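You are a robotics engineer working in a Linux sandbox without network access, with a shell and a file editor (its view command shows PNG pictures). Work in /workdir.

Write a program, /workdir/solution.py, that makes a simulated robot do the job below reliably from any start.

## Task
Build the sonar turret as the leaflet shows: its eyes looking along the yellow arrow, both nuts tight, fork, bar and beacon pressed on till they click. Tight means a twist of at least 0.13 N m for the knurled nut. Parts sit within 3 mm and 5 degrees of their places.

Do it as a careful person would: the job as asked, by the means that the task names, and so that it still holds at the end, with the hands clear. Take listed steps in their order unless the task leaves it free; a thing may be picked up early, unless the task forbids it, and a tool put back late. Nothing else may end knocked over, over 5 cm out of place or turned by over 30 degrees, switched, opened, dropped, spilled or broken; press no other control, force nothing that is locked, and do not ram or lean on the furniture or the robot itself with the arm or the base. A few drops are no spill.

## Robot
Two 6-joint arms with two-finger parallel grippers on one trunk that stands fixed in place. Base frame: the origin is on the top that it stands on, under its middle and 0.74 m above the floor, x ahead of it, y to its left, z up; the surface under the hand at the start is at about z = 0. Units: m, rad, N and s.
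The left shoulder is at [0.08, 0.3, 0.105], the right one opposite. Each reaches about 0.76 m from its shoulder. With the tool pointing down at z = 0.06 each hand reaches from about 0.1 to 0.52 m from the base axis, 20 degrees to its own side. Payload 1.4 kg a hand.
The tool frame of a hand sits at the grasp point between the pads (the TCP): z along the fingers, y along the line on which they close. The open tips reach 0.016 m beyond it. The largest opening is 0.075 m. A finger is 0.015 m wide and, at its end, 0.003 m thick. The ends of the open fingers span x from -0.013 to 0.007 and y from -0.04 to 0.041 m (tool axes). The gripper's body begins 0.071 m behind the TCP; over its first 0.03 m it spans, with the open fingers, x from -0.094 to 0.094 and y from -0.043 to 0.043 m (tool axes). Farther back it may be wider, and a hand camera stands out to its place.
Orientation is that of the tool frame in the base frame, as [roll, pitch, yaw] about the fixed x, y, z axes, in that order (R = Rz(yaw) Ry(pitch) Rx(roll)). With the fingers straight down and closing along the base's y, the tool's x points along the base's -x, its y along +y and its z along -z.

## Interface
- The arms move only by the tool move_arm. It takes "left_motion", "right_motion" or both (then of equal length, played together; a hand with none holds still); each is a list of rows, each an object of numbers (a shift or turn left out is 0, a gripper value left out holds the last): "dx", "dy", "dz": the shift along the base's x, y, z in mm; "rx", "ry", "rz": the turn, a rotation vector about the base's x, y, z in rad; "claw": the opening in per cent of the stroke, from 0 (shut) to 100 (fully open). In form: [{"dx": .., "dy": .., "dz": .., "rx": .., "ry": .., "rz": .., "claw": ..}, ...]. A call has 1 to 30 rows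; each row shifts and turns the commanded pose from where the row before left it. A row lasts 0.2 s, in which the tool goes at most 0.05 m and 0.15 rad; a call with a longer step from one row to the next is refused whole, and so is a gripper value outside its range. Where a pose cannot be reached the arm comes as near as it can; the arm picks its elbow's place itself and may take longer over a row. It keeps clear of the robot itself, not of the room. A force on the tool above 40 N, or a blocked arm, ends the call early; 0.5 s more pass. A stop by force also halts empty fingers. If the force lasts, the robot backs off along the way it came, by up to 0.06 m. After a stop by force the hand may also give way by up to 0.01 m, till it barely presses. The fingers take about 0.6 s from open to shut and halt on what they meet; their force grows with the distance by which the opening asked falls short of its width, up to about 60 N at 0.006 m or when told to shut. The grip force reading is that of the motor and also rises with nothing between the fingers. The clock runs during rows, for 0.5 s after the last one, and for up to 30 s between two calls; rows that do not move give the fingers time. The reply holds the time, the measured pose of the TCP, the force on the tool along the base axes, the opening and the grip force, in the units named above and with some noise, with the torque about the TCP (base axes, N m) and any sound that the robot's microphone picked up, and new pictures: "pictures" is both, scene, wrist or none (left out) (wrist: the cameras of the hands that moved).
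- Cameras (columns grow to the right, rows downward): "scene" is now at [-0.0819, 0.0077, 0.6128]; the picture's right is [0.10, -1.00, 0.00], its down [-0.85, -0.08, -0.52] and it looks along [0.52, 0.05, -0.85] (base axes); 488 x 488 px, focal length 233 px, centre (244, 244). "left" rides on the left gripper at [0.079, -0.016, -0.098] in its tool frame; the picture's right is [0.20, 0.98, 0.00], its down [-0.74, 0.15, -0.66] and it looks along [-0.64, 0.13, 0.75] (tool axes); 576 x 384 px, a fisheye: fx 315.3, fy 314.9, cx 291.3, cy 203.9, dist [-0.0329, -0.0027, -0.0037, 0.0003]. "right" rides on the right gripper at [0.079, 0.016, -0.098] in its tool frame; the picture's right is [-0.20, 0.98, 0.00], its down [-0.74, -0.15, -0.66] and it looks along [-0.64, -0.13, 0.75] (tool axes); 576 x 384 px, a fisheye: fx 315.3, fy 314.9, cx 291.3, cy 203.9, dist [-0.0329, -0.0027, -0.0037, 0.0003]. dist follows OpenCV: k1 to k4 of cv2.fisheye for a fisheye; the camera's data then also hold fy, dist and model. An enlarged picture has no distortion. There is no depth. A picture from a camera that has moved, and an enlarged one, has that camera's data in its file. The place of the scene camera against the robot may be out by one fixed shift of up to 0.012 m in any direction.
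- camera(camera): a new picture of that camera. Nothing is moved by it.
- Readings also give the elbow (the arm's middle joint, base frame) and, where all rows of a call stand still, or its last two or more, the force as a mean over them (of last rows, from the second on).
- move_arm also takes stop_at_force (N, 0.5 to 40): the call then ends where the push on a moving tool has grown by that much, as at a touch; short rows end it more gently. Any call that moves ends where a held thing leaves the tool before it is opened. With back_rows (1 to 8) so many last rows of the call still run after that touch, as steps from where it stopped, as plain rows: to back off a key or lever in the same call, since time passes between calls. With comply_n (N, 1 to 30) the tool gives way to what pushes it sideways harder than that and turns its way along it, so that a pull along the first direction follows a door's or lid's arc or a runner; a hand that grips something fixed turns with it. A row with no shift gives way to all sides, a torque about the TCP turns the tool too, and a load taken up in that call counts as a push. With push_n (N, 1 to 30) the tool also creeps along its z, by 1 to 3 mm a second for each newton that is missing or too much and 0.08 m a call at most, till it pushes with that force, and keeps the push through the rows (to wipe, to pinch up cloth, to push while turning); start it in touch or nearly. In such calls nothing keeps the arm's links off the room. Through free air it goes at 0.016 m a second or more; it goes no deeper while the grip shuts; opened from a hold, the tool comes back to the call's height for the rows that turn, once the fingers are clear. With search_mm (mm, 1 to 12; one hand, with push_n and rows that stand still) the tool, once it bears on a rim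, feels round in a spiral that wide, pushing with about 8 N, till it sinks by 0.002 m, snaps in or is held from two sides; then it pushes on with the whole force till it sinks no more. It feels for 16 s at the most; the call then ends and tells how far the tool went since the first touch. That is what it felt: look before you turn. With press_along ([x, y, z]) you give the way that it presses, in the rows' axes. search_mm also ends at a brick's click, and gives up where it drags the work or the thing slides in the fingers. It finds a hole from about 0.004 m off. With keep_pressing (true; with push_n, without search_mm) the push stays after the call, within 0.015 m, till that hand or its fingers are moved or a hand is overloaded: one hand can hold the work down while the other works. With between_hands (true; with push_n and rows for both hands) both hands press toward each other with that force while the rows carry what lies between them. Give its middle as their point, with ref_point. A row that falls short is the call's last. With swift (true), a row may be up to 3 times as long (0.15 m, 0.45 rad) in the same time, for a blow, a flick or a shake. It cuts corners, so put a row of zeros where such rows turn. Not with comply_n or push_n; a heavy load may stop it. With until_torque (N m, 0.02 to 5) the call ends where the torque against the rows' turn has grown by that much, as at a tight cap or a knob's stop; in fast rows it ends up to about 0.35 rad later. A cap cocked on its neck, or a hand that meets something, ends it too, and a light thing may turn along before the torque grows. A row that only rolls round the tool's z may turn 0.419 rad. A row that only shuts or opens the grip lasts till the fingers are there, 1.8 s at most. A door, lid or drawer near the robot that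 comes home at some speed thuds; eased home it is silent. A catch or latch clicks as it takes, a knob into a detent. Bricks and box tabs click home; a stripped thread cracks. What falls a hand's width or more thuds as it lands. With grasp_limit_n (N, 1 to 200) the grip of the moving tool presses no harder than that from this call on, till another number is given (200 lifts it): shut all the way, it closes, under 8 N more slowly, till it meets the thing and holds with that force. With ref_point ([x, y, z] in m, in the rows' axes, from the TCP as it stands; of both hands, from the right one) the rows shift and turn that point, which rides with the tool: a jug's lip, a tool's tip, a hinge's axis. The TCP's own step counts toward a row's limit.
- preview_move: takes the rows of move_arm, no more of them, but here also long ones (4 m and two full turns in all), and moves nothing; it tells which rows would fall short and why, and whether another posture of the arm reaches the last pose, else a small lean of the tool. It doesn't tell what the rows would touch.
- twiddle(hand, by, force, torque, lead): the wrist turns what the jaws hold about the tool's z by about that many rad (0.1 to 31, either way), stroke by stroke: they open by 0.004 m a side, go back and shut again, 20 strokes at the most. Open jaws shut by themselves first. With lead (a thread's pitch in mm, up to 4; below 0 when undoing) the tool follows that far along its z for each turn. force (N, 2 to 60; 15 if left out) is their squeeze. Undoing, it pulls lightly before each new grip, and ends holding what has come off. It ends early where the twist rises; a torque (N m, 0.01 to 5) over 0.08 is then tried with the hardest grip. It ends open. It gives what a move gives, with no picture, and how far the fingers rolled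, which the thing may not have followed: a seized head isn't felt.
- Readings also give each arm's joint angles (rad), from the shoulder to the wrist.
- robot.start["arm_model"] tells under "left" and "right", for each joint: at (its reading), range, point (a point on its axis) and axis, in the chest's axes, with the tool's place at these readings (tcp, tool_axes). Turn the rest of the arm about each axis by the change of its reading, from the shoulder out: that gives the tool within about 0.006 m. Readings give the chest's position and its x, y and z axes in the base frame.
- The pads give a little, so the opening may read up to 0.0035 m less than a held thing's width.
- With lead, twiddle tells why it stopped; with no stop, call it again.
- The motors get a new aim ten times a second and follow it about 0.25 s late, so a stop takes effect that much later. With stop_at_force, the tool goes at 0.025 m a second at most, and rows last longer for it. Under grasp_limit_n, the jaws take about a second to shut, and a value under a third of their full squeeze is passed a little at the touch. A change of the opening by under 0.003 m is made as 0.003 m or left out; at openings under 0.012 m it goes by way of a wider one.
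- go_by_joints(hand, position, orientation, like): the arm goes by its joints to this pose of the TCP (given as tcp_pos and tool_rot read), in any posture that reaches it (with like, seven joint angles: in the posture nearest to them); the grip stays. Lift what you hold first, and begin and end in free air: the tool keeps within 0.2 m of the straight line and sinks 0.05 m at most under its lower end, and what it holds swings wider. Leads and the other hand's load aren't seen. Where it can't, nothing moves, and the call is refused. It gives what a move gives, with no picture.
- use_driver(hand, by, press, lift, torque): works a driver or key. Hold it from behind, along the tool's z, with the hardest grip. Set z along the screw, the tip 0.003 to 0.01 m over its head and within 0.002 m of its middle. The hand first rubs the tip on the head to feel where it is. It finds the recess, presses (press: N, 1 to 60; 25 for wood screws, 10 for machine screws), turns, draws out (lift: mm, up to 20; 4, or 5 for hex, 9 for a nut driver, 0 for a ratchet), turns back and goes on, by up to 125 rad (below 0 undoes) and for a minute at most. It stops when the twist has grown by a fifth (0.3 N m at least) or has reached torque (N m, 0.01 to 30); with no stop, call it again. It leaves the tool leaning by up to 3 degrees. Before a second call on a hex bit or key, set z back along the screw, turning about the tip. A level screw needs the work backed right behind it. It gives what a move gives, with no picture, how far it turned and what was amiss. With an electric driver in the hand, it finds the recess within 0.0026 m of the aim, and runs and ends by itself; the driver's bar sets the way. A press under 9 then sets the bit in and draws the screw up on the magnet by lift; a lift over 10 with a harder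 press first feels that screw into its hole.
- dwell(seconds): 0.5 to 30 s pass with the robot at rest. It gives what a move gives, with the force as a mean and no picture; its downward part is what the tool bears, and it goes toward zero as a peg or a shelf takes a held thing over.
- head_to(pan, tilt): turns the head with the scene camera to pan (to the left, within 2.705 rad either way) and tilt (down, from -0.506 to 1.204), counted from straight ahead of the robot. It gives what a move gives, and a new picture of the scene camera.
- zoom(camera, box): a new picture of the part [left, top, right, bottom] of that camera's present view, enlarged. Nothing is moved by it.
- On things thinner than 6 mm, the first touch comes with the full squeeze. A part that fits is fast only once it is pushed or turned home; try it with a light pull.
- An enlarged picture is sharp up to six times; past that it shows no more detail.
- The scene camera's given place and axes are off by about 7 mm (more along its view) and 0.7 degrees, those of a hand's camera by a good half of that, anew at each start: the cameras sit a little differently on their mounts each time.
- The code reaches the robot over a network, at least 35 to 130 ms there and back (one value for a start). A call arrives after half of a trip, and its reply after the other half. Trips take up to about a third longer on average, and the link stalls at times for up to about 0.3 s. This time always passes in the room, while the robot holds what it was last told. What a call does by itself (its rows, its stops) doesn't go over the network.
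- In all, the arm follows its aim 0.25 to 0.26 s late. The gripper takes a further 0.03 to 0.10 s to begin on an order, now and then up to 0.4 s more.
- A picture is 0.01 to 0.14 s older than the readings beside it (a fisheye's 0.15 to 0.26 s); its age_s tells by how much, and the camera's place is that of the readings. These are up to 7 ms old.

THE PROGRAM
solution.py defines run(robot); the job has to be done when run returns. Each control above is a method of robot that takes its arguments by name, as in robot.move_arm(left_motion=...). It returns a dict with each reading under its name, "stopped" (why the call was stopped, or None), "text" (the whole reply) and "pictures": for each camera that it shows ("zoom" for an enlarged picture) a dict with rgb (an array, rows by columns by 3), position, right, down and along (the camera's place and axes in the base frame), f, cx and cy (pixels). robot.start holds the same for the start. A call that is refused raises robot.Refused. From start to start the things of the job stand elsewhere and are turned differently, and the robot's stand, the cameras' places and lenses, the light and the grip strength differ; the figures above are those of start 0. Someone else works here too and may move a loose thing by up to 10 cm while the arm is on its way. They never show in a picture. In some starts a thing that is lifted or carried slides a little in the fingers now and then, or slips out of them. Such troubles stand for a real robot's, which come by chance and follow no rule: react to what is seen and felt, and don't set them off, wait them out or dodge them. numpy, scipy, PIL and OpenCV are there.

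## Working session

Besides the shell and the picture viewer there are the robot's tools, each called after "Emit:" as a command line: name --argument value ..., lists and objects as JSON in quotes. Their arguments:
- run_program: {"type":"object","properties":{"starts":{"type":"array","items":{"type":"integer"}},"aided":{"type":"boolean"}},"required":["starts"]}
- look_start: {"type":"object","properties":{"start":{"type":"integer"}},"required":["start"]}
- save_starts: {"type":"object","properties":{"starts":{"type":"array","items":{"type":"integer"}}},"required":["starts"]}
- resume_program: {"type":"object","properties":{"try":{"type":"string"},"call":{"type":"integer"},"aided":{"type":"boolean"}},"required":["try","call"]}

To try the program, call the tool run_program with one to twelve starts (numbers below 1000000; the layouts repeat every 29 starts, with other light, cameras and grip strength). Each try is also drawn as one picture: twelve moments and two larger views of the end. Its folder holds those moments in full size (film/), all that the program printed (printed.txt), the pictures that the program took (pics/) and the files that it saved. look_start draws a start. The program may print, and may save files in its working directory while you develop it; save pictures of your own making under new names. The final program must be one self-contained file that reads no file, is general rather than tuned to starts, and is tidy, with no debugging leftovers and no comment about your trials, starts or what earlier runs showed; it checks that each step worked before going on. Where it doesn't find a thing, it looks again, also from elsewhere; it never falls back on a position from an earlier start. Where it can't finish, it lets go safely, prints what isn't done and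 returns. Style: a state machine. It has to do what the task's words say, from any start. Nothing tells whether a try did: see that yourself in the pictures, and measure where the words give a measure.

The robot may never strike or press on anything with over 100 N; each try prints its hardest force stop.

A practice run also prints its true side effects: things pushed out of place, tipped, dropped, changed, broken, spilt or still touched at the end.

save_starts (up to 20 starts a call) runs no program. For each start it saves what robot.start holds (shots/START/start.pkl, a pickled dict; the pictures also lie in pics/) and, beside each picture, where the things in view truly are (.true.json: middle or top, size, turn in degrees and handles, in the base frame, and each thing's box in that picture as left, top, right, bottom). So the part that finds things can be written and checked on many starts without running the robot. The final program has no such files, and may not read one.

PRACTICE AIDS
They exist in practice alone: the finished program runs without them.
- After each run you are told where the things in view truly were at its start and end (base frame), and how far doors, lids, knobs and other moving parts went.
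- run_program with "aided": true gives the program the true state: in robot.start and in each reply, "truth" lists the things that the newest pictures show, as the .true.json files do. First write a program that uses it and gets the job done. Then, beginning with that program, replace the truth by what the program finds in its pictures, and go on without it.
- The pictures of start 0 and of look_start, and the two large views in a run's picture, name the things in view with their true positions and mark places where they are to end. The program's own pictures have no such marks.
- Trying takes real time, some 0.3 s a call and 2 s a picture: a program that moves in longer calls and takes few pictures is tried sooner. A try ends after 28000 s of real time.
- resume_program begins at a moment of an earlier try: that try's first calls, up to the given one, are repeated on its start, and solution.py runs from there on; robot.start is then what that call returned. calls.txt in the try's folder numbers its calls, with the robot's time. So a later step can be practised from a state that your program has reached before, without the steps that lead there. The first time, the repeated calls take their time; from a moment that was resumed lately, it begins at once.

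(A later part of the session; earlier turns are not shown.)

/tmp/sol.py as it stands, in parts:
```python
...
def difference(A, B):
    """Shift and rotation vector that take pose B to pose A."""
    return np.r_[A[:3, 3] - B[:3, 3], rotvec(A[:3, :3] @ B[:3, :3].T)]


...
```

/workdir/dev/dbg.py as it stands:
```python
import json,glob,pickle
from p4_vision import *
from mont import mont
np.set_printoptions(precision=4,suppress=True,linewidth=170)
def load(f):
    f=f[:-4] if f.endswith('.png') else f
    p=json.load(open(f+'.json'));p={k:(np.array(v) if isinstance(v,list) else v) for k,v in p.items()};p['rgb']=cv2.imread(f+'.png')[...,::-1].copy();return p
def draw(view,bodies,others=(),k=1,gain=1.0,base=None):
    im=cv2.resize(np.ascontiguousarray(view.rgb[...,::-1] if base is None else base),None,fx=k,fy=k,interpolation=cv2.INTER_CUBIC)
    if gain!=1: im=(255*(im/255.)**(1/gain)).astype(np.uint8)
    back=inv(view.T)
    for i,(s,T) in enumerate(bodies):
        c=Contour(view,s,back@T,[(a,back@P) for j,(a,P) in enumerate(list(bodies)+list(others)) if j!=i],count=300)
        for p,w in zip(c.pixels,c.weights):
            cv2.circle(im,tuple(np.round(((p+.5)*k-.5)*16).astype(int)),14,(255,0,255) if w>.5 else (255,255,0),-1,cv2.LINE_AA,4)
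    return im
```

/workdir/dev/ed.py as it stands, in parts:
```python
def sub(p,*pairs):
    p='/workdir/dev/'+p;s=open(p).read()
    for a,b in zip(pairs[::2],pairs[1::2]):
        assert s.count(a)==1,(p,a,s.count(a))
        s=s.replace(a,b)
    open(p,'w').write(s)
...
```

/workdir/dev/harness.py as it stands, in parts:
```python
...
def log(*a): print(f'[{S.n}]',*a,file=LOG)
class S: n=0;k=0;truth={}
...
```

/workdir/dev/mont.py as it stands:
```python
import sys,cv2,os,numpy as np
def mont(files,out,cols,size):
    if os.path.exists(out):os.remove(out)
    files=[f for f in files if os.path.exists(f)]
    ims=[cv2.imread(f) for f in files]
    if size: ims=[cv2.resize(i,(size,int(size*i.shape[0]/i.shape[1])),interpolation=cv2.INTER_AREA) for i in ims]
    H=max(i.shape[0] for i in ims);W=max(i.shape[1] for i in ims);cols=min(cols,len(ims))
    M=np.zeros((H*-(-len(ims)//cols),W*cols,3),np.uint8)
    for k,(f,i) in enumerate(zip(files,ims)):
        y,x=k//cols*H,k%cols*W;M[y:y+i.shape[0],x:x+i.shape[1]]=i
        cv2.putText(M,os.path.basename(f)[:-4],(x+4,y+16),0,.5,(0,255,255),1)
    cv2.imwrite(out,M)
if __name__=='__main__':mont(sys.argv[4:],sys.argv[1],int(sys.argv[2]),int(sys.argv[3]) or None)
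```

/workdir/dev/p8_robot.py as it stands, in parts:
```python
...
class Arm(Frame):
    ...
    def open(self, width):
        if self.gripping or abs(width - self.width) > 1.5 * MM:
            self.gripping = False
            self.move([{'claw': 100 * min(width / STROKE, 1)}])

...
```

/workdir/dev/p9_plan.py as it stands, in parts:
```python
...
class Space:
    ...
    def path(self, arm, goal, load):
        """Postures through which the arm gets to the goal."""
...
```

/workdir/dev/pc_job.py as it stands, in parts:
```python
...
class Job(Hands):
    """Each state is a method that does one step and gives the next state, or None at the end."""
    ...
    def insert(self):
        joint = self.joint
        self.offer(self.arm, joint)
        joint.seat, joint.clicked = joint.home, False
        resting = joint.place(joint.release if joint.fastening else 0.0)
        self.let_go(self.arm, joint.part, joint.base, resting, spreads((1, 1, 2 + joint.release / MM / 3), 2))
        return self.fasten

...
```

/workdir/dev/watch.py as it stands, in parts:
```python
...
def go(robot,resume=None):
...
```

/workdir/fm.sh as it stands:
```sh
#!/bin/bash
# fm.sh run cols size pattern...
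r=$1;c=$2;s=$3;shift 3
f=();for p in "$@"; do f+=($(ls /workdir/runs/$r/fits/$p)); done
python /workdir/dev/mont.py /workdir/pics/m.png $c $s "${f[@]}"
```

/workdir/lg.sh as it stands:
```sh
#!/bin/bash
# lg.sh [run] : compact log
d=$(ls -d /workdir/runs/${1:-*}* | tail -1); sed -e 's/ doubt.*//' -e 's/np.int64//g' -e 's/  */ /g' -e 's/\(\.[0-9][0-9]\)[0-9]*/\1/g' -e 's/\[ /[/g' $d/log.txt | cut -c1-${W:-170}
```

```bash
cd /workdir; W=200 ./lg.sh 052_start14 | awk -F'[][]' '$2>=135 && $2<=185' | head -120; cat dev/watch.py | head -120
```

```text
[136] see foot 0.88 e [-0.61 -0.5 -0.16 0.24 -0.05 -0.1 ]
[136] see plate 0.93 e [-0.91 0.01 1.33 0.2 -0.26 -0.09]
[136] == insert the first nut t=181 cpu=25
[136] offer toolz [0.01 0.01 -1. ] q [0.11 0.08 0.31 1.24 -0.03 0.13]
[138] see foot 0.83 e [-0.28 0.52 -0.19 0.15 0.19 0.02]
[138] see plate 0.92 e [-0.8 -0.12 0.85 -0.29 -0.01 0. ]
[138] see nut 0.86 e [-0.56 -0.02 0.44 0.42 0.51 -0.03]
[138] inspect True [0.4 -0.23 18.86 -0.57 -0.19 0. ]
[141] wiggle [0.33 0.31 5.49 0.61 0.17 -0. ]
[142] see foot 0.81 e [0.22 -0.26 -0.1 0.05 0.09 0.02]
[142] see plate 0.93 e [-0.53 -0.15 0.42 -0.1 -0.04 0.01]
[142] see nut 0.86 e [-0.52 -0.12 0.64 0.45 0.3 0.93]
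[142] inspect True [0.4 -0.03 5.59 0.29 0.16 -0. ]
[145] == fasten the first nut t=195 cpu=26
[146] see foot 0.87 e [-0.44 0.41 -0.26 0.17 0.11 0.22]
[146] see plate 0.93 e [-0.74 -0.11 0.85 -0.04 0.03 0.03]
[146] see nut 0.83 e [-0.67 -0.12 1.31 0.34 -0.49 1.1 ]
[146] inspect True [0.15 -0.1 5.27 -0.06 0.54 0. ]
[149] see foot 0.74 e [1.83 1.94 -1.76 0.15 -0.19 0.15]
[149] see plate 0.89 e [-0.57 -1.6 1.52 -0.14 -0.2 0.03]
[149] see nut 0.84 e [-0.53 -1.17 1.17 -0.07 0.3 0.28]
[149] inspect True [0.73 0.01 5.77 -0.05 0.32 0. ]
[153] move_arm {'until_torque': 0.22} None []
[153] twist 0.07 roll 0.05
[154] move_arm {'until_torque': 0.22} None []
[158] see foot 0.48 e [-0.64 -0.32 -0.19 0.07 0.3 -0.79]
[158] see plate 0.85 e [1.17 0.46 -0.18 -0.5 0.15 -2.56]
[158] see nut 0.87 e [-0.12 1.57 1.58 0.08 0.14 -0.86]
[158] inspect True [0.15 -1.38 7.28 -0.14 0.1 0. ]
[161] PRINT fasten: the left fingers closed to 0 mm, not 20 mm
[161] == recover the first nut t=229 cpu=27
[164] == fasten the first nut t=232 cpu=27
[165] see foot 0.29 e [-1.51 -6.44 -1.6 -1.35 0.39 -0.11]
[165] see plate 0.19 e [-1.81 -5.94 -2.09 -1.26 0.18 -0.06]
[166] see foot 0.60 e [-9.58 -14.66 3.3 2.13 3.86 1.87]
[166] see nut 0.81 e [-4.42 -2.54 -2.98 1.49 -2.62 0.38]
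[166] inspect True [4.73 -1.53 3.21 1.08 2.93 -0. ]
[166] PRINT fasten: the first nut sits askew
[166] == recover the first nut t=232 cpu=28
[168] == fetch the first nut t=235 cpu=28
[168] plan 0.03 left (1, 47) toolz [0.11 0.02 -0.99] stops 0
[171] see nut 0.83 e [-0.36 2.87 -1.49 -2.12 -1.76 4.7 ]
[171] identify nut True [267. 321. 54.] up[-0.02 -0. 1. ] yaw -148
[171] == fetch the first nut t=241 cpu=29
[171] plan 0.36 left (2, 47) toolz [0.11 -0.08 -0.99] stops 0
[173] see nut 0.84 e [0.03 1.72 0.33 -0.68 0.59 -1.57]
[173] identify nut True [267. 322. 54.] up[-0.01 -0. 1. ] yaw -147
[175] see nut 0.85 e [0.15 0.38 0.45 -0.17 0.05 -4.23]
[178] shut 18.7/19.5
[179] == deliver the first nut t=250 cpu=31
[180] see nut 0.83 e [-0.18 -0.15 -0.08 -1.02 2.18 -0.34]
[183] see foot 0.35 e [-2.42 4.39 -1.83 0.2 0.74 -0.69]
[183] see plate 0.38 e [5.2 0.32 3.34 0.78 -0.38 1.29]
[183] == insert the first nut t=253 cpu=31
[183] offer toolz [0.07 0.05 -1. ] q [-0.02 -0.03 0.41 1.19 0.02 0.24]
[185] see foot 0.29 e [-0.67 5.75 1.49 1.59 0.55 -0.61]
[185] see plate 0.24 e [5.15 1.53 3.16 0.92 0.65 0.14]
"""dev: runs the Job with logging"""
import functools,traceback,builtins
from harness import *
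import pc_job,pb_hands,p9_plan,pa_bench
from pc_job import *
cv2.setNumThreads(1)
def wrap(cls,name,before=None,after=None):
    f=getattr(cls,name)
    @functools.wraps(f)
    def g(self,*a,**k):
        if before:before(self,*a,**k)
        r=f(self,*a,**k)
        if after:after(self,r,*a,**k)
        return r
    setattr(cls,name,g)
def clock():return getattr(S,'r',{}).get('clock',0)
def pp(T):return f'{np.round(T[:3,3]*1e3)} up{np.round(T[2,:3],2)} yaw {np.degrees(np.arctan2(T[1,0],T[0,0])):.0f}'
for n in 'wake measure search settle fetch dislodge deliver put_back insert fasten recover give_up finish'.split():
    wrap(Job,n,lambda s,n=n:log(f'== {n} {s.joint and s.joint.title} t={clock():.0f} cpu={time.process_time():.0f}'))
def ck(s):
    if s.joint and not s.held and s.joint.part.parent is not s.joint.base and getattr(S,'ckj',None) is not s.joint and s.calibrated:
        S.ckj=s.joint;save(s,s.joint.part.name)
wrap(Job,'choose',ck)
def best(s,r):
    if getattr(S,'lastplan',None)!=(id(s),len(s.stops)) and (s.stops or r[0]<=REGRIP_COST+1):S.lastplan=(id(s),len(s.stops));log(f'plan {r[0]:.2f} {r[1].side}',tuple(map(int,r[2])),'toolz',r[3][:3,2],'stops',len(s.stops))
wrap(Plan,'best',None,best)
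wrap(Bench,'find',None,lambda s,r,view,parts,*a,**k:[log('  find',p.name,pp(p.pose) if p in r else 'NOT FOUND') for p in parts])
wrap(Bench,'survey',lambda s,v:cv2.imwrite(f'survey{S.n:03d}.jpg',v.rgb[...,::-1]))
def lr(s,r,arm,parts,point):
    os.makedirs('fits',exist_ok=True)
wrap(Bench,'identify',None,lambda s,r,arm,p:log('  identify',p.name,r,pp(p.pose)))
wrap(Arm,'shut',None,lambda s,r,f,w:log(f'  shut {s.width*1e3:.1f}/{w*1e3:.1f}') if f!=NUT_GRIP else None)
wrap(Hands,'set_down',lambda s,arm,p,tool,T:log('  set_down',p.name,pp(T),'toolz',tool[:3,2]))
wrap(Hands,'shove',lambda s,arm,p,tool,end:log('  shove',p.name,difference(end,tool)*U,'toolz',tool[:3,2]))
wrap(Hands,'wiggle',None,lambda s,r,arm,j,*a,**k:log('  wiggle',j.offset()*U))
wrap(Hands,'inspect',None,lambda s,r,arm,j:log('  inspect',r,j.offset()*U))
wrap(Hands,'offer',lambda s,arm,j:log('  offer toolz',arm.pose[:3,2],'q',arm.q))
def tr(s,r,poses,forces,point,**k):
    if s.gripping and abs(s.width-.019)<.002 and abs(s.q[5])<.7 and np.allclose(forces[0],forces[-1]):log(f"  twist {r[s.side+'_ft_torque'][2]:.2f} roll {s.q[5]:.2f}")
wrap(Arm,'trace',None,tr)
def pr(s,r,T,force=ORIGIN,point=ORIGIN,pace=0):
    if norm(force)>3:log(f'  press {norm(force):.0f}',difference(s.pose,T)[:3]*1e3,r.get(s.side+'_mean force'))
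wrap(Arm,'press',None,pr)
pc_job.print=lambda *a:(log('PRINT',*a),builtins.print(*a))
def go(robot,resume=None):
    try:
        if resume:
            job=restore(resume,Proxy(robot));S.r=robot.start;S.ckj=job.joint
            for arm in job.arms:arm.read(robot.start);arm.command=arm.read_pose
            job.wake=job.choose
        else:job=Job(Proxy(robot))
        job.run()
        log('END',clock())
    except Exception:
        log('CRASH',traceback.format_exc()[-900:])
```

```bash
cd /workdir; sed -n 145,166p runs/052_start14/calls.txt | cut -c1-420; cat dev/harness.py
```

```text
145 195.2 s move_arm
146 195.3 s zoom
147 196.9 s move_arm
148 201.7 s move_arm
149 201.7 s zoom
150 203.6 s move_arm
151 204.5 s move_arm
152 205.5 s move_arm
153 210.1 s move_arm
154 215.8 s move_arm
155 217.2 s move_arm
156 218.2 s move_arm
157 224.6 s move_arm
158 224.6 s zoom
159 226.4 s move_arm
160 227.6 s move_arm
161 228.6 s move_arm
162 229.6 s move_arm
163 230.3 s move_arm
164 231.7 s move_arm
165 231.8 s zoom
166 232.1 s zoom
"""development wrapper: counts calls, draws fits, checkpoints"""
import sys,os,pickle,time,glob
from pa_bench import *
import pa_bench
from dbg import draw
np.set_printoptions(precision=2,suppress=True,linewidth=170)
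U=np.r_[[1000]*3,[180/np.pi]*3]
LOG=open('log.txt','a',buffering=1)
def log(*a): print(f'[{S.n}]',*a,file=LOG)
class S: n=0;k=0;truth={}
class Proxy:
    def __init__(s,robot): s.r=robot;s.start=robot.start;s.Refused=robot.Refused
    def __getattr__(s,name):
        if name.startswith('_'): raise AttributeError
        def f(**kw):
            r=getattr(s.r,name)(**kw);S.n+=1
            if name!='zoom':S.r=r
            o={k:v for k,v in kw.items() if 'motion' not in k and k not in('box','camera','press_along','grasp_limit_n')}
            extra=[l for l in r['text'].split('\n') if l.split(':')[0] not in s.start and 'mean force' not in l and 'joints allow' not in l and 'stopped in row' not in l and l.strip() and name not in('zoom','head_to')]
            if r['stopped'] or extra or (o and name!='head_to'): log(name,o,r['stopped'],extra)
            return r
        return f
_match=Bench.match
def match(self,arm,view,thing,extra=0.0,starts=None):
    d=np.sqrt(np.diag(self.belief.doubt(arm.camera,thing)))*U
    r=_match(self,arm,view,thing,extra,starts)
    e=difference(r.pose@shift(thing.pivot),thing.pose@shift(thing.pivot))*U
    log(f'  see {thing.name} {r.share:.2f} e',e,'doubt',d)
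    im=draw(view,[(thing.shape,r.pose)],self.bodies([thing])+([] if thing is arm.fingers else [(arm.fingers.shape,arm.pose)]),gain=1.3)
    cv2.putText(im,f'{r.share:.2f}',(500,26),0,.9,(0,255,255),2)
    os.makedirs('fits',exist_ok=True);S.k+=1;cv2.imwrite(f'fits/{S.n:03d}_{S.k%10}{thing.name}.jpg',im,[1,85])
    if thing is not arm.fingers and (r.share<0.6 or os.environ.get('KEEP')==thing.name) and S.k%1==0 and len(glob.glob('fits/*.pk'))<12:
        pickle.dump((view.rgb,view.f,view.centre,view.T,view.bias,thing.name,thing.pose,r.pose),open(f'fits/{S.n:03d}_{S.k%10}{thing.name}.pk','wb'))
    return r
Bench.match=match
class Pk(pickle.Pickler):
    def persistent_id(s,o):
        if isinstance(o,Proxy):return('robot',)
        for nm,D in(('K',KINDS),('S',SHAPES),('G',GRIPS)):
            if isinstance(o,(Kind,Shape,Grips)):
                for k,v in D.items():
                    if v is o:return(nm,k)
        if isinstance(o,np.ndarray) and o.size>1e6:
            import zlib;return('A',zlib.compress(o.tobytes(),1),o.shape,o.dtype.str)
def save(obj,tag):
    Pk(open(f'ck_{S.n:03d}_{tag}.pkl','wb')).dump((S.n,obj));log('checkpoint',tag)
def restore(path,proxy):
    class Up(pickle.Unpickler):
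        def persistent_load(s,p):
            if p[0]=='robot':return proxy
            if p[0]=='A':
                import zlib;return np.frombuffer(zlib.decompress(p[1]),p[3]).reshape(p[2]).copy()
            return{'K':KINDS,'S':SHAPES,'G':GRIPS}[p[0]][p[1]]
    S.n,obj=Up(open(sorted(glob.glob(path))[-1],'rb')).load()
    for a in obj.arms:a.__dict__.setdefault('refused',[])
    return obj
```

```bash
cd /workdir; ls runs/052_start14 runs/052_start14/film; ls runs/052_start14/fits | awk -F_ '$1>=146 && $1<=166' | tr '\n' ' '; ./fm.sh 052_start14 3 500 '149*nut*jpg' '158*nut*jpg' '165*foot*jpg'
```

```text
runs/052_start14:
calls.txt
ck_034_servo.pkl
ck_096_plate.pkl
ck_120_nut.pkl
film
film.png
fits
log.txt
pics
printed.txt
solution.py
survey011.jpg
survey042.jpg
survey222.jpg
survey235.jpg
survey252.jpg
survey264.jpg
survey280.jpg
survey300.jpg

runs/052_start14/film:
00_0s.png
01_16s.png
02_44s.png
03_63s.png
04_90s.png
05_118s.png
06_148s.png
07_181s.png
08_228s.png
09_270s.png
10_347s.png
11_400s.png
146_7foot.jpg 146_8plate.jpg 146_9nut.jpg 149_0foot.jpg 149_1plate.jpg 149_2nut.jpg 158_3foot.jpg 158_3foot.pk 158_4plate.jpg 158_5nut.jpg 165_6foot.jpg 165_6foot.pk 165_7plate.jpg 165_7plate.pk 166_8foot.jpg 166_8foot.pk 166_9nut.jpg 
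```

View /workdir/pics/m.png

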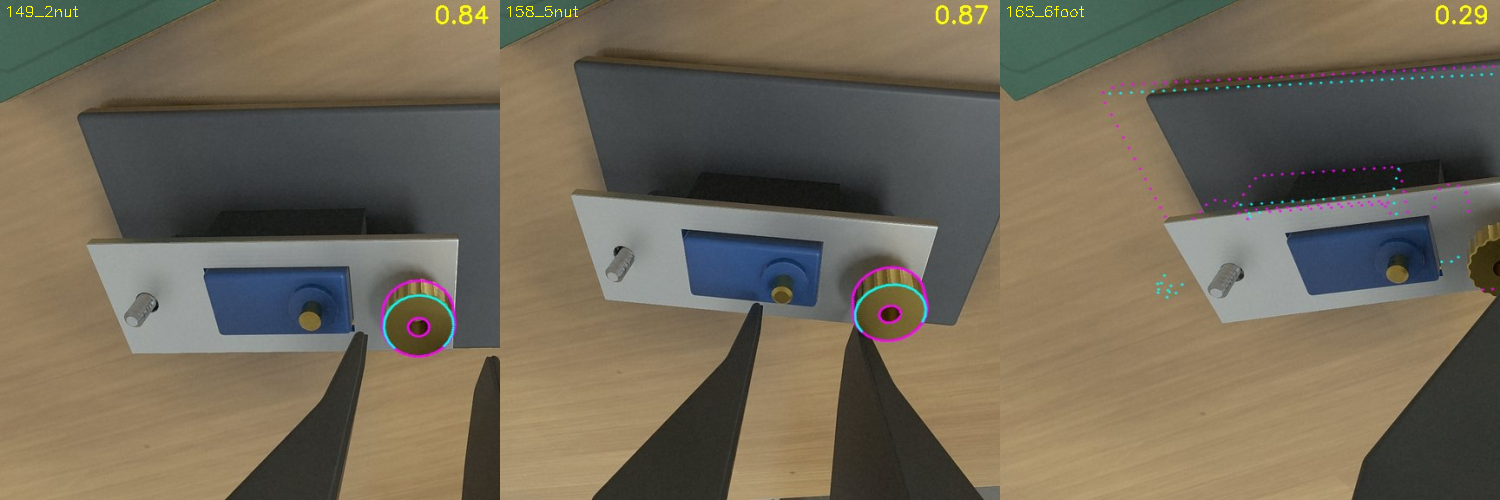

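```bash
cd /workdir/dev; cat devsol.py; cat ed.py; python - <<'E'
from ed import *
sub('watch.py',"pc_job.print=","""MOT=open('motion.txt','a',buffering=1)
_play=Arm.play
def play(s,rows,**k):
    try:return _play(s,rows,**k)
    finally:
        r=s.link.reply
        extra=[l for l in r['text'].split('\\n') if l.split(':')[0] not in s.link.robot.start and 'mean force' not in l and l.strip()]
        print(f'[{S.n}] {s.side[0]} n{len(rows)} t{r["clock"]:.1f} q',s.q,'off',np.round(difference(s.read_pose,s.command)*U,1),f'w{s.width*1e3:.1f}','F',r[s.side+'_contact_force'],extra,file=MOT)
Arm.play=play
pc_job.print=""")
E
cd /workdir; cat > solution.py <<'E'
import sys
sys.path.insert(0,'/workdir/dev')
def run(robot):
    import watch
    from watch import Job,Trouble
    f=Job.fasten
    def once(s):
        try:f(s)
        except Trouble as t:watch.log('TROUBLE',t)
        return None
    Job.fasten=once
    watch.go(robot,'/workdir/runs/052_start14/ck_120_nut.pkl')
E
```

```text
import os;os.environ['OMP_NUM_THREADS']='1';os.environ['OPENBLAS_NUM_THREADS']='1'
import sys;sys.path.insert(0,'/workdir/dev')
import watch
RESUME=None
def run(robot):watch.go(robot,RESUME)
def sub(p,*pairs):
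    p='/workdir/dev/'+p;s=open(p).read()
    for a,b in zip(pairs[::2],pairs[1::2]):
        assert s.count(a)==1,(p,a,s.count(a))
        s=s.replace(a,b)
    open(p,'w').write(s)
def span(p,a,b,new):
    """replace from a up to (not including) b"""
    p='/workdir/dev/'+p;s=open(p).read()
    assert s.count(a)==1,(a,s.count(a))
    i=s.index(a);j=s.index(b,i) if b else len(s)
    open(p,'w').write(s[:i]+new+s[j:])
```

Emit:
resume_program --try "052_start14" --call 120

```text
start 14: the program ran to its end; ended at 418 s after 138 calls; force stops 0; side effects: none; picture: runs/053_start14/film.png
truly, at the start (base frame, m): turret foot middle [0.231, 0.192, 0.036], turned 71.0 degrees; blue pan servo middle [0.159, -0.026, 0.034], turned 53.0 degrees; clamp plate middle [0.454, 0.186, 0.025], turned -134.0 degrees; sonar sensor middle [0.148, 0.104, 0.011], turned 106.0 degrees; knurled nut middle [0.326, 0.013, 0.017], turned -83.0 degrees; sensor fork middle [0.121, 0.044, 0.017], turned -64.0 degrees; top bar middle [0.43, 0.075, 0.019], turned -111.0 degrees; red beacon middle [0.23, -0.076, 0.02], turned 156.0 degrees; turret parts board middle [0.34, 0.075, 0.013], turned -134.0 degrees; leaflet middle [0.507, -0.086, 0.133], turned -134.0 degrees; teal club t-shirt middle [0.695, 0.439, 0.043], its own corners (two of the hem, then the upper outer ends) [[0.779, 0.532, 0.009], [0.692, 0.413, 0.002], [0.69, 0.582, 0.003], [0.797, 0.453, 0.001]], the middle of its top edge [0.583, 0.367, 0.011], 13% lying open
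truly, at the end (base frame, m): turret foot middle [0.313, 0.343, 0.03], turned -152.0 degrees; blue pan servo middle [0.322, 0.348, 0.038], turned -152.0 degrees; clamp plate middle [0.322, 0.348, 0.046], turned -152.0 degrees; sonar sensor middle [0.148, 0.104, 0.011], turned 106.0 degrees; knurled nut middle [0.287, 0.329, 0.054], turned -85.0 degrees; sensor fork middle [0.121, 0.044, 0.017], turned -64.0 degrees; top bar middle [0.501, 0.089, 0.019], turned -128.0 degrees; red beacon middle [0.23, -0.076, 0.02], turned 153.0 degrees; turret parts board middle [0.34, 0.075, 0.013], turned -134.0 degrees; teal club t-shirt middle [0.695, 0.439, 0.043], its own corners (two of the hem, then the upper outer ends) [[0.779, 0.532, 0.009], [0.692, 0.413, 0.002], [0.69, 0.582, 0.003], [0.797, 0.453, 0.001]], the middle of its top edge [0.583, 0.367, 0.011], 13% lying open
the first nut withstood 0.38 N m
Not done: the second nut, the fork, the sensor, the bar, the beacon.
```

```bash
cd /workdir; awk -F'[][]' '$2>=146 && $2<=185' runs/053_start14/motion.txt | sed -e 's/  */ /g' | cut -c1-260
```

```text
[147] l n2 t192.6 q [ 0.15 -0.02 0.39 1.16 -0.04 -0.09] off [ 0.2 -0.1 -0.2 -0. 0.1 -0. ] w26.7 F [0.4, 0.3, -0.1] ["left joints allow a turn about the tool's z of: [2.269, -2.094]"]
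[148] l n1 t193.9 q [ 0.15 -0.02 0.39 1.16 -0.04 -0.09] off [ 0.1 -0.1 0.2 0.1 -0.1 0. ] w29.6 F [0.0, -0.4, 0.2] ["left joints allow a turn about the tool's z of: [2.269, -2.094]"]
[149] l n16 t197.9 q [ 0.32 -0.1 0.47 1.27 -0.03 -1.53] off [ 1. 0.8 2.1 0.1 0.1 -0.2] w29.6 F [0.0, -0.3, 0.3] ["left joints allow a turn about the tool's z of: [3.84, -0.349]"]
[151] l n5 t199.8 q [ 0.32 -0.09 0.57 1.16 -0.03 -1.54] off [-1.8 -0.3 0.4 0.2 0.3 -0.2] w29.6 F [-1.1, 0.1, -0.2] ["left joints allow a turn about the tool's z of: [3.84, -0.349]"]
[152] l n2 t200.8 q [ 0.32 -0.09 0.57 1.15 -0.04 -1.54] off [ 0.6 0.4 -0.5 -0.1 -0.3 0.2] w29.6 F [0.1, -0.5, 0.6] ["left joints allow a turn about the tool's z of: [3.84, -0.349]"]
[153] l n1 t201.7 q [ 0.32 -0.09 0.57 1.15 -0.04 -1.54] off [ 0.1 -0.1 0. 0. -0. -0.1] w18.3 F [-0.1, -0.1, 0.7] ["left joints allow a turn about the tool's z of: [3.84, -0.349]"]
[154] l n16 t206.7 q [ 0.12 0.1 0.39 1.15 -0.04 0.06] off [-1.1 -0.2 1.5 0.1 0.1 0.6] w18.3 F [-1.5, 0.4, 0.2] ["left joints allow a turn about the tool's z of: [2.094, -2.269]"]
[155] l n16 t210.5 q [-0.05 -0.1 0.59 1.16 -0.04 1.69] off [ 2.3 1.4 2.3 0.6 -0.5 0.3] w18.3 F [1.7, 0.4, 1.6] ["left joints allow a turn about the tool's z of: [0.349, -4.014]"]
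[156] l n3 t211.6 q [-0.05 -0.1 0.59 1.15 -0.03 1.68] off [-0.2 0.6 0.2 0.2 -0. 0.3] w18.3 F [-0.3, -0.4, 0.3] ["left joints allow a turn about the tool's z of: [0.349, -4.014]"]
[157] l n1 t212.6 q [-0.05 -0.1 0.59 1.15 -0.03 1.68] off [ 0.2 0.1 0.1 0.2 -0.2 0.3] w28.3 F [-0.2, -0.6, 0.6] ["left joints allow a turn about the tool's z of: [0.349, -4.014]"]
[158] l n29 t219.0 q [ 0.31 -0.09 0.56 1.16 -0.03 -1.54] off [ 1.2 -0.5 -0.9 0.3 -0.3 -0.2] w28.3 F [0.8, 0.6, -0.1] ["left joints allow a turn about the tool's z of: [3.84, -0.349]"]
[160] l n2 t220.3 q [ 0.32 -0.09 0.57 1.16 -0.04 -1.54] off [-0.4 0. 0.9 0.1 0.2 0. ] w28.3 F [0.6, -0.9, 0.5] ["left joints allow a turn about the tool's z of: [3.84, -0.349]"]
[161] l n1 t221.2 q [ 0.32 -0.09 0.57 1.15 -0.05 -1.53] off [ 0.8 0.4 0.2 -0.3 -0.3 0. ] w18.5 F [0.3, -0.2, 1.7] ["left joints allow a turn about the tool's z of: [3.84, -0.349]"]
[162] l n16 t225.0 q [ 0.13 0.09 0.39 1.16 -0.04 0.06] off [-1.8 -0. 3.1 -0. 0.3 0.6] w18.5 F [-0.3, 0.4, 2.9] ["left joints allow a turn about the tool's z of: [2.094, -2.269]"]
[163] l n16 t228.8 q [-0.05 -0.11 0.59 1.15 -0.04 1.68] off [ 2.2 2. 3.4 0.8 -1. 0.6] w18.5 F [1.5, 0.3, 2.7] ["left joints allow a turn about the tool's z of: [0.349, -4.014]"]
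[164] l n4 t230.2 q [-0.05 -0.11 0.59 1.15 -0.03 1.68] off [ 0. 0.8 0.1 0.2 -0.1 0.3] w18.5 F [1.3, -0.1, 0.7] ["left joints allow a turn about the tool's z of: [0.349, -4.014]"]
[165] l n1 t231.1 q [-0.05 -0.11 0.59 1.15 -0.03 1.68] off [ 0. 0.8 0.1 0.2 -0.1 0.3] w28.3 F [0.2, 0.5, 0.9] ["left joints allow a turn about the tool's z of: [0.349, -4.014]"]
[166] l n29 t237.5 q [ 0.31 -0.09 0.56 1.17 -0.04 -1.54] off [-0.2 -1.5 -0.6 -0. -0. -0.2] w28.3 F [0.0, 0.7, 0.6] ["left joints allow a turn about the tool's z of: [3.84, -0.349]"]
[168] l n2 t238.8 q [ 0.32 -0.09 0.57 1.16 -0.04 -1.53] off [-0.4 0.6 1.4 0.1 0. -0.1] w28.3 F [0.6, -0.2, 1.5] ["left joints allow a turn about the tool's z of: [3.84, -0.349]"]
[169] l n2 t239.7 q [ 0.32 -0.09 0.57 1.15 -0.04 -1.54] off [ 0.2 0.4 0.2 0.1 -0.1 0.2] w28.3 F [0.2, -0.4, -0.4] ["left joints allow a turn about the tool's z of: [3.84, -0.349]"]
[170] l n1 t240.7 q [ 0.33 -0.09 0.57 1.15 -0.05 -1.53] off [ 0.2 0.2 -0.5 -0.4 -0.2 0. ] w18.5 F [0.8, -0.4, -0.5] ["left joints allow a turn about the tool's z of: [3.84, -0.349]"]
[171] l n16 t244.5 q [ 0.13 0.1 0.39 1.15 -0.04 0.06] off [-1.4 -0.2 1.8 0.1 0.4 0.5] w18.5 F [-0.9, -0.9, 2.3] ["left joints allow a turn about the tool's z of: [2.094, -2.269]"]
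[172] l n16 t248.3 q [-0.05 -0.11 0.6 1.15 -0.03 1.67] off [ 2. 1.5 1.7 1. -0.7 0.9] w18.5 F [0.5, 0.7, 1.7] ["left joints allow a turn about the tool's z of: [0.349, -4.014]"]
[173] l n3 t249.4 q [-0.06 -0.11 0.6 1.15 -0.03 1.66] off [-0.1 0.5 0. 0.3 0. 0.4] w18.5 F [1.8, 1.3, 2.0] ["left joints allow a turn about the tool's z of: [0.349, -4.014]"]
[174] l n1 t250.2 q [-0.06 -0.11 0.6 1.14 -0.03 1.66] off [-1.2 -0.4 -1.8 0.3 0. 0.3] w28.5 F [1.4, 1.2, 0.5] ["left joints allow a turn about the tool's z of: [0.349, -4.014]"]
[175] l n29 t256.6 q [ 0.32 -0.09 0.56 1.17 -0.04 -1.53] off [ 0.9 0.2 -0.5 0.1 0.1 -0.4] w28.5 F [0.7, -0.3, 0.1] ["left joints allow a turn about the tool's z of: [3.84, -0.349]"]
[177] l n2 t257.8 q [ 0.32 -0.09 0.57 1.16 -0.04 -1.54] off [ 0.2 -0.8 0.9 -0.2 0.3 0.2] w28.5 F [1.4, 1.5, 0.5] ["left joints allow a turn about the tool's z of: [3.84, -0.349]"]
[178] l n2 t258.8 q [ 0.32 -0.09 0.57 1.15 -0.04 -1.54] off [ 0.1 -0.2 -0. -0.1 -0.1 0.1] w28.5 F [1.5, -0.8, 1.1] ["left joints allow a turn about the tool's z of: [3.84, -0.349]"]
[179] l n1 t259.7 q [ 0.32 -0.09 0.57 1.15 -0.04 -1.54] off [ 0.5 0. 0. 0.1 -0. 0.1] w18.6 F [1.3, -0.1, 1.5] ["left joints allow a turn about the tool's z of: [3.84, -0.349]"]
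[180] l n16 t263.5 q [ 0.13 0.09 0.4 1.15 -0.05 0.07] off [-1.7 -0.2 2.1 -0.2 -0.1 0.4] w18.6 F [0.0, 0.4, 1.8] ["left joints allow a turn about the tool's z of: [2.094, -2.269]"]
[181] l n16 t267.3 q [-0.05 -0.11 0.59 1.16 -0.04 1.69] off [ 2.1 2.1 2.4 0.6 -0.4 0.4] w18.6 F [1.2, 1.0, 2.2] ["left joints allow a turn about the tool's z of: [0.349, -4.014]"]
[182] l n3 t268.4 q [-0.05 -0.11 0.59 1.16 -0.03 1.68] off [-0.2 0.2 0. 0.3 -0. 0.1] w18.6 F [0.7, 0.6, -0.5] ["left joints allow a turn about the tool's z of: [0.349, -4.014]"]
[183] l n1 t269.2 q [-0.05 -0.11 0.59 1.16 -0.04 1.69] off [-0.2 -0.2 0.1 -0. -0.1 0.1] w28.6 F [1.1, 0.3, 0.1] ["left joints allow a turn about the tool's z of: [0.349, -4.014]"]
[184] l n29 t275.6 q [ 0.32 -0.09 0.56 1.16 -0.04 -1.53] off [ 1. -0.4 -0.2 0.1 -0.3 -0.7] w28.6 F [0.8, 0.5, 0.3] ["left joints allow a turn about the tool's z of: [3.84, -0.349]"]
```

```bash
cd /workdir; cat > solution.py <<'E'
def run(robot):
    t=robot.start['text']
    print('\n'.join(l for l in t.split('\n') if not l.startswith(('right','chest','head'))))
E
```

```text
(no output)
```

Emit:
resume_program --try "052_start14" --call 154

```text
start 14: the program ran to its end; ended at 214 s after 0 calls; force stops 0; side effects: st plate is still touched; st nut is still touched; picture: runs/054_start14/film.png
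truly, at the start (base frame, m): turret foot middle [0.231, 0.192, 0.036], turned 71.0 degrees; blue pan servo middle [0.159, -0.026, 0.034], turned 53.0 degrees; clamp plate middle [0.454, 0.186, 0.025], turned -134.0 degrees; sonar sensor middle [0.148, 0.104, 0.011], turned 106.0 degrees; knurled nut middle [0.326, 0.013, 0.017], turned -83.0 degrees; sensor fork middle [0.121, 0.044, 0.017], turned -64.0 degrees; top bar middle [0.43, 0.075, 0.019], turned -111.0 degrees; red beacon middle [0.23, -0.076, 0.02], turned 156.0 degrees; turret parts board middle [0.34, 0.075, 0.013], turned -134.0 degrees; leaflet middle [0.507, -0.086, 0.133], turned -134.0 degrees; teal club t-shirt middle [0.695, 0.439, 0.043], its own corners (two of the hem, then the upper outer ends) [[0.779, 0.532, 0.009], [0.692, 0.413, 0.002], [0.69, 0.582, 0.003], [0.797, 0.453, 0.001]], the middle of its top edge [0.583, 0.367, 0.011], 13% lying open
truly, at the end (base frame, m): turret foot middle [0.314, 0.343, 0.03], turned -151.0 degrees; blue pan servo middle [0.323, 0.348, 0.038], turned -151.0 degrees; clamp plate middle [0.322, 0.347, 0.046], turned -151.0 degrees; sonar sensor middle [0.148, 0.104, 0.011], turned 106.0 degrees; knurled nut middle [0.663, 0.141, 0.006], turned 33.0 degrees; sensor fork middle [0.121, 0.044, 0.017], turned -64.0 degrees; top bar middle [0.43, 0.075, 0.019], turned -111.0 degrees; red beacon middle [0.23, -0.076, 0.02], turned 153.0 degrees; turret parts board middle [0.34, 0.075, 0.013], turned -134.0 degrees; teal club t-shirt middle [0.695, 0.439, 0.043], its own corners (two of the hem, then the upper outer ends) [[0.779, 0.532, 0.009], [0.692, 0.413, 0.002], [0.69, 0.582, 0.003], [0.797, 0.453, 0.001]], the middle of its top edge [0.583, 0.367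, 0.011], 13% lying open
clock: 213.7
left_tcp_pos: [0.2865, 0.3252, 0.0606]
left_tool_rot: [-3.07, 0.045, 1.407]
left_contact_force: [2.5, -0.5, -0.7]
left_mean force: [1.61, 0.1, -0.03]
left_ft_torque: [0.07, 0.01, 0.05]
left_grip_width: 0.0186
left_grip_force: 53.6
left_joint angles: [0.056, -0.096, 0.0, 2.169, 1.143, 1.534, -1.682]
left_elbow: [0.055, 0.3001, 0.368]
left joints allow a turn about the tool's z of: [0.349, -4.014]
```

```bash
cd /workdir; cp dev/devsol.py solution.py; W=150 ./lg.sh 052_start10 | grep -n 'PRINT\|== ' | head -40 | cut -c1-120; W=150 ./lg.sh 052_start10 | grep -B14 -A12 -m1 'is not down'
```

```text
1:[0] == wake the servo t=0 cpu=0
11:[10] == measure the servo t=8 cpu=4
20:[32] == settle the servo t=38 cpu=7
29:[52] == settle the servo t=65 cpu=10
30:[52] == fetch the servo t=65 cpu=10
36:[62] == deliver the servo t=78 cpu=12
39:[65] == insert the servo t=82 cpu=12
49:[75] == fasten the servo t=99 cpu=13
57:[77] == fetch the plate t=99 cpu=14
63:[86] == deliver the plate t=110 cpu=14
67:[89] == insert the plate t=114 cpu=15
79:[99] == fasten the plate t=131 cpu=16
89:[101] == fetch the first nut t=131 cpu=16
93:[105] == fetch the first nut t=141 cpu=17
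99:[114] == deliver the first nut t=155 cpu=19
103:[117] == insert the first nut t=159 cpu=19
114:[125] == fasten the first nut t=172 cpu=20
205:[232] PRINT the first nut withstood 0.31 N m
215:[234] == fetch the second nut t=395 cpu=25
221:[246] == deliver the second nut t=409 cpu=26
225:[249] == insert the second nut t=413 cpu=26
236:[258] == fasten the second nut t=426 cpu=27
327:[363] PRINT the second nut withstood 0.37 N m
332:[364] PRINT fasten: the second nut is not down on the plate
333:[364] == recover the second nut t=651 cpu=32
334:[366] == fasten the second nut t=653 cpu=32
353:[387] PRINT the second nut withstood 0.29 N m
358:[388] PRINT fasten: the second nut is not down on the plate
359:[388] == recover the second nut t=681 cpu=34
360:[390] == fasten the second nut t=683 cpu=34
379:[411] PRINT the second nut withstood 0.30 N m
384:[412] PRINT fasten: the second nut is not down on the plate
385:[412] == recover the second nut t=711 cpu=35
386:[414] == fasten the second nut t=713 cpu=36
405:[436] PRINT the second nut withstood 0.30 N m
410:[437] PRINT fasten: the second nut is not down on the plate
411:[437] == recover the second nut t=742 cpu=37
412:[439] == fasten the second nut t=744 cpu=37
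431:[460] PRINT the second nut withstood 0.28 N m
436:[461] PRINT fasten: the second nut is not down on the plate
[353] see foot 0.86 e [-0.99 0.18 0.07 -0.14 -0.11 0.01]
[353] see plate 0.79 e [0.44 -0.36 0.56 0.69 -0.31 0.36]
[353] see nut 0.86 e [-0.29 -0.11 -1.21 0.04 -0.07 -0.39]
[353] inspect True [0.31 -0.13 0.59 0.54 0.37 -0. ]
[356] twist 0.37 roll -0.01
[357] twist 0.21 roll 0.11
[358] twist 0.18 roll 0.22
[359] twist 0.07 roll 0.34
[360] twist 0.34 roll 0.43
[363] PRINT the second nut withstood 0.37 N m
[364] see foot 0.82 e [-1.49 -0.34 -0.69 -0.86 -0.2 -0.2 ]
[364] see plate 0.87 e [-0.11 0.18 0.47 0.12 -0.01 0.34]
[364] see nut 0.86 e [-0.11 0.38 1.34 -0.03 0.05 0.39]
[364] inspect True [0.21 -0.21 1.73 0.48 0.36 -0. ]
[364] PRINT fasten: the second nut is not down on the plate
[364] == recover the second nut t=651 cpu=32
[366] == fasten the second nut t=653 cpu=32
[367] see foot 0.84 e [-0.02 -0.11 -1.12 -0.66 -0.2 -0.26]
[367] see plate 0.87 e [-0.07 -0.21 0.03 0.27 0.08 0.2 ]
[367] see nut 0.85 e [-0.09 -0.02 0.17 0.16 -0.14 -0.08]
[367] inspect True [0.25 -0.17 1.87 0.43 0.44 -0. ]
[369] see foot 0.76 e [0.75 0.04 -0.3 0.38 0.18 0.3 ]
[369] see plate 0.87 e [-0.4 0.13 -0.69 -0.13 0.27 -0.25]
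[369] see nut 0.85 e [-0.04 -0.15 -0.31 0.15 -0.08 -0.84]
[369] inspect True [0.28 -0.13 1.64 0.46 0.48 -0. ]
[373] move_arm {'until_torque': 0.22} stopped in row 3 (left hand): the torque grew by the amount asked; the commanded pose is now the measured one []
[377] see foot 0.82 e [-0.33 -0.97 0.27 0.05 -0.05 -0.25]
```

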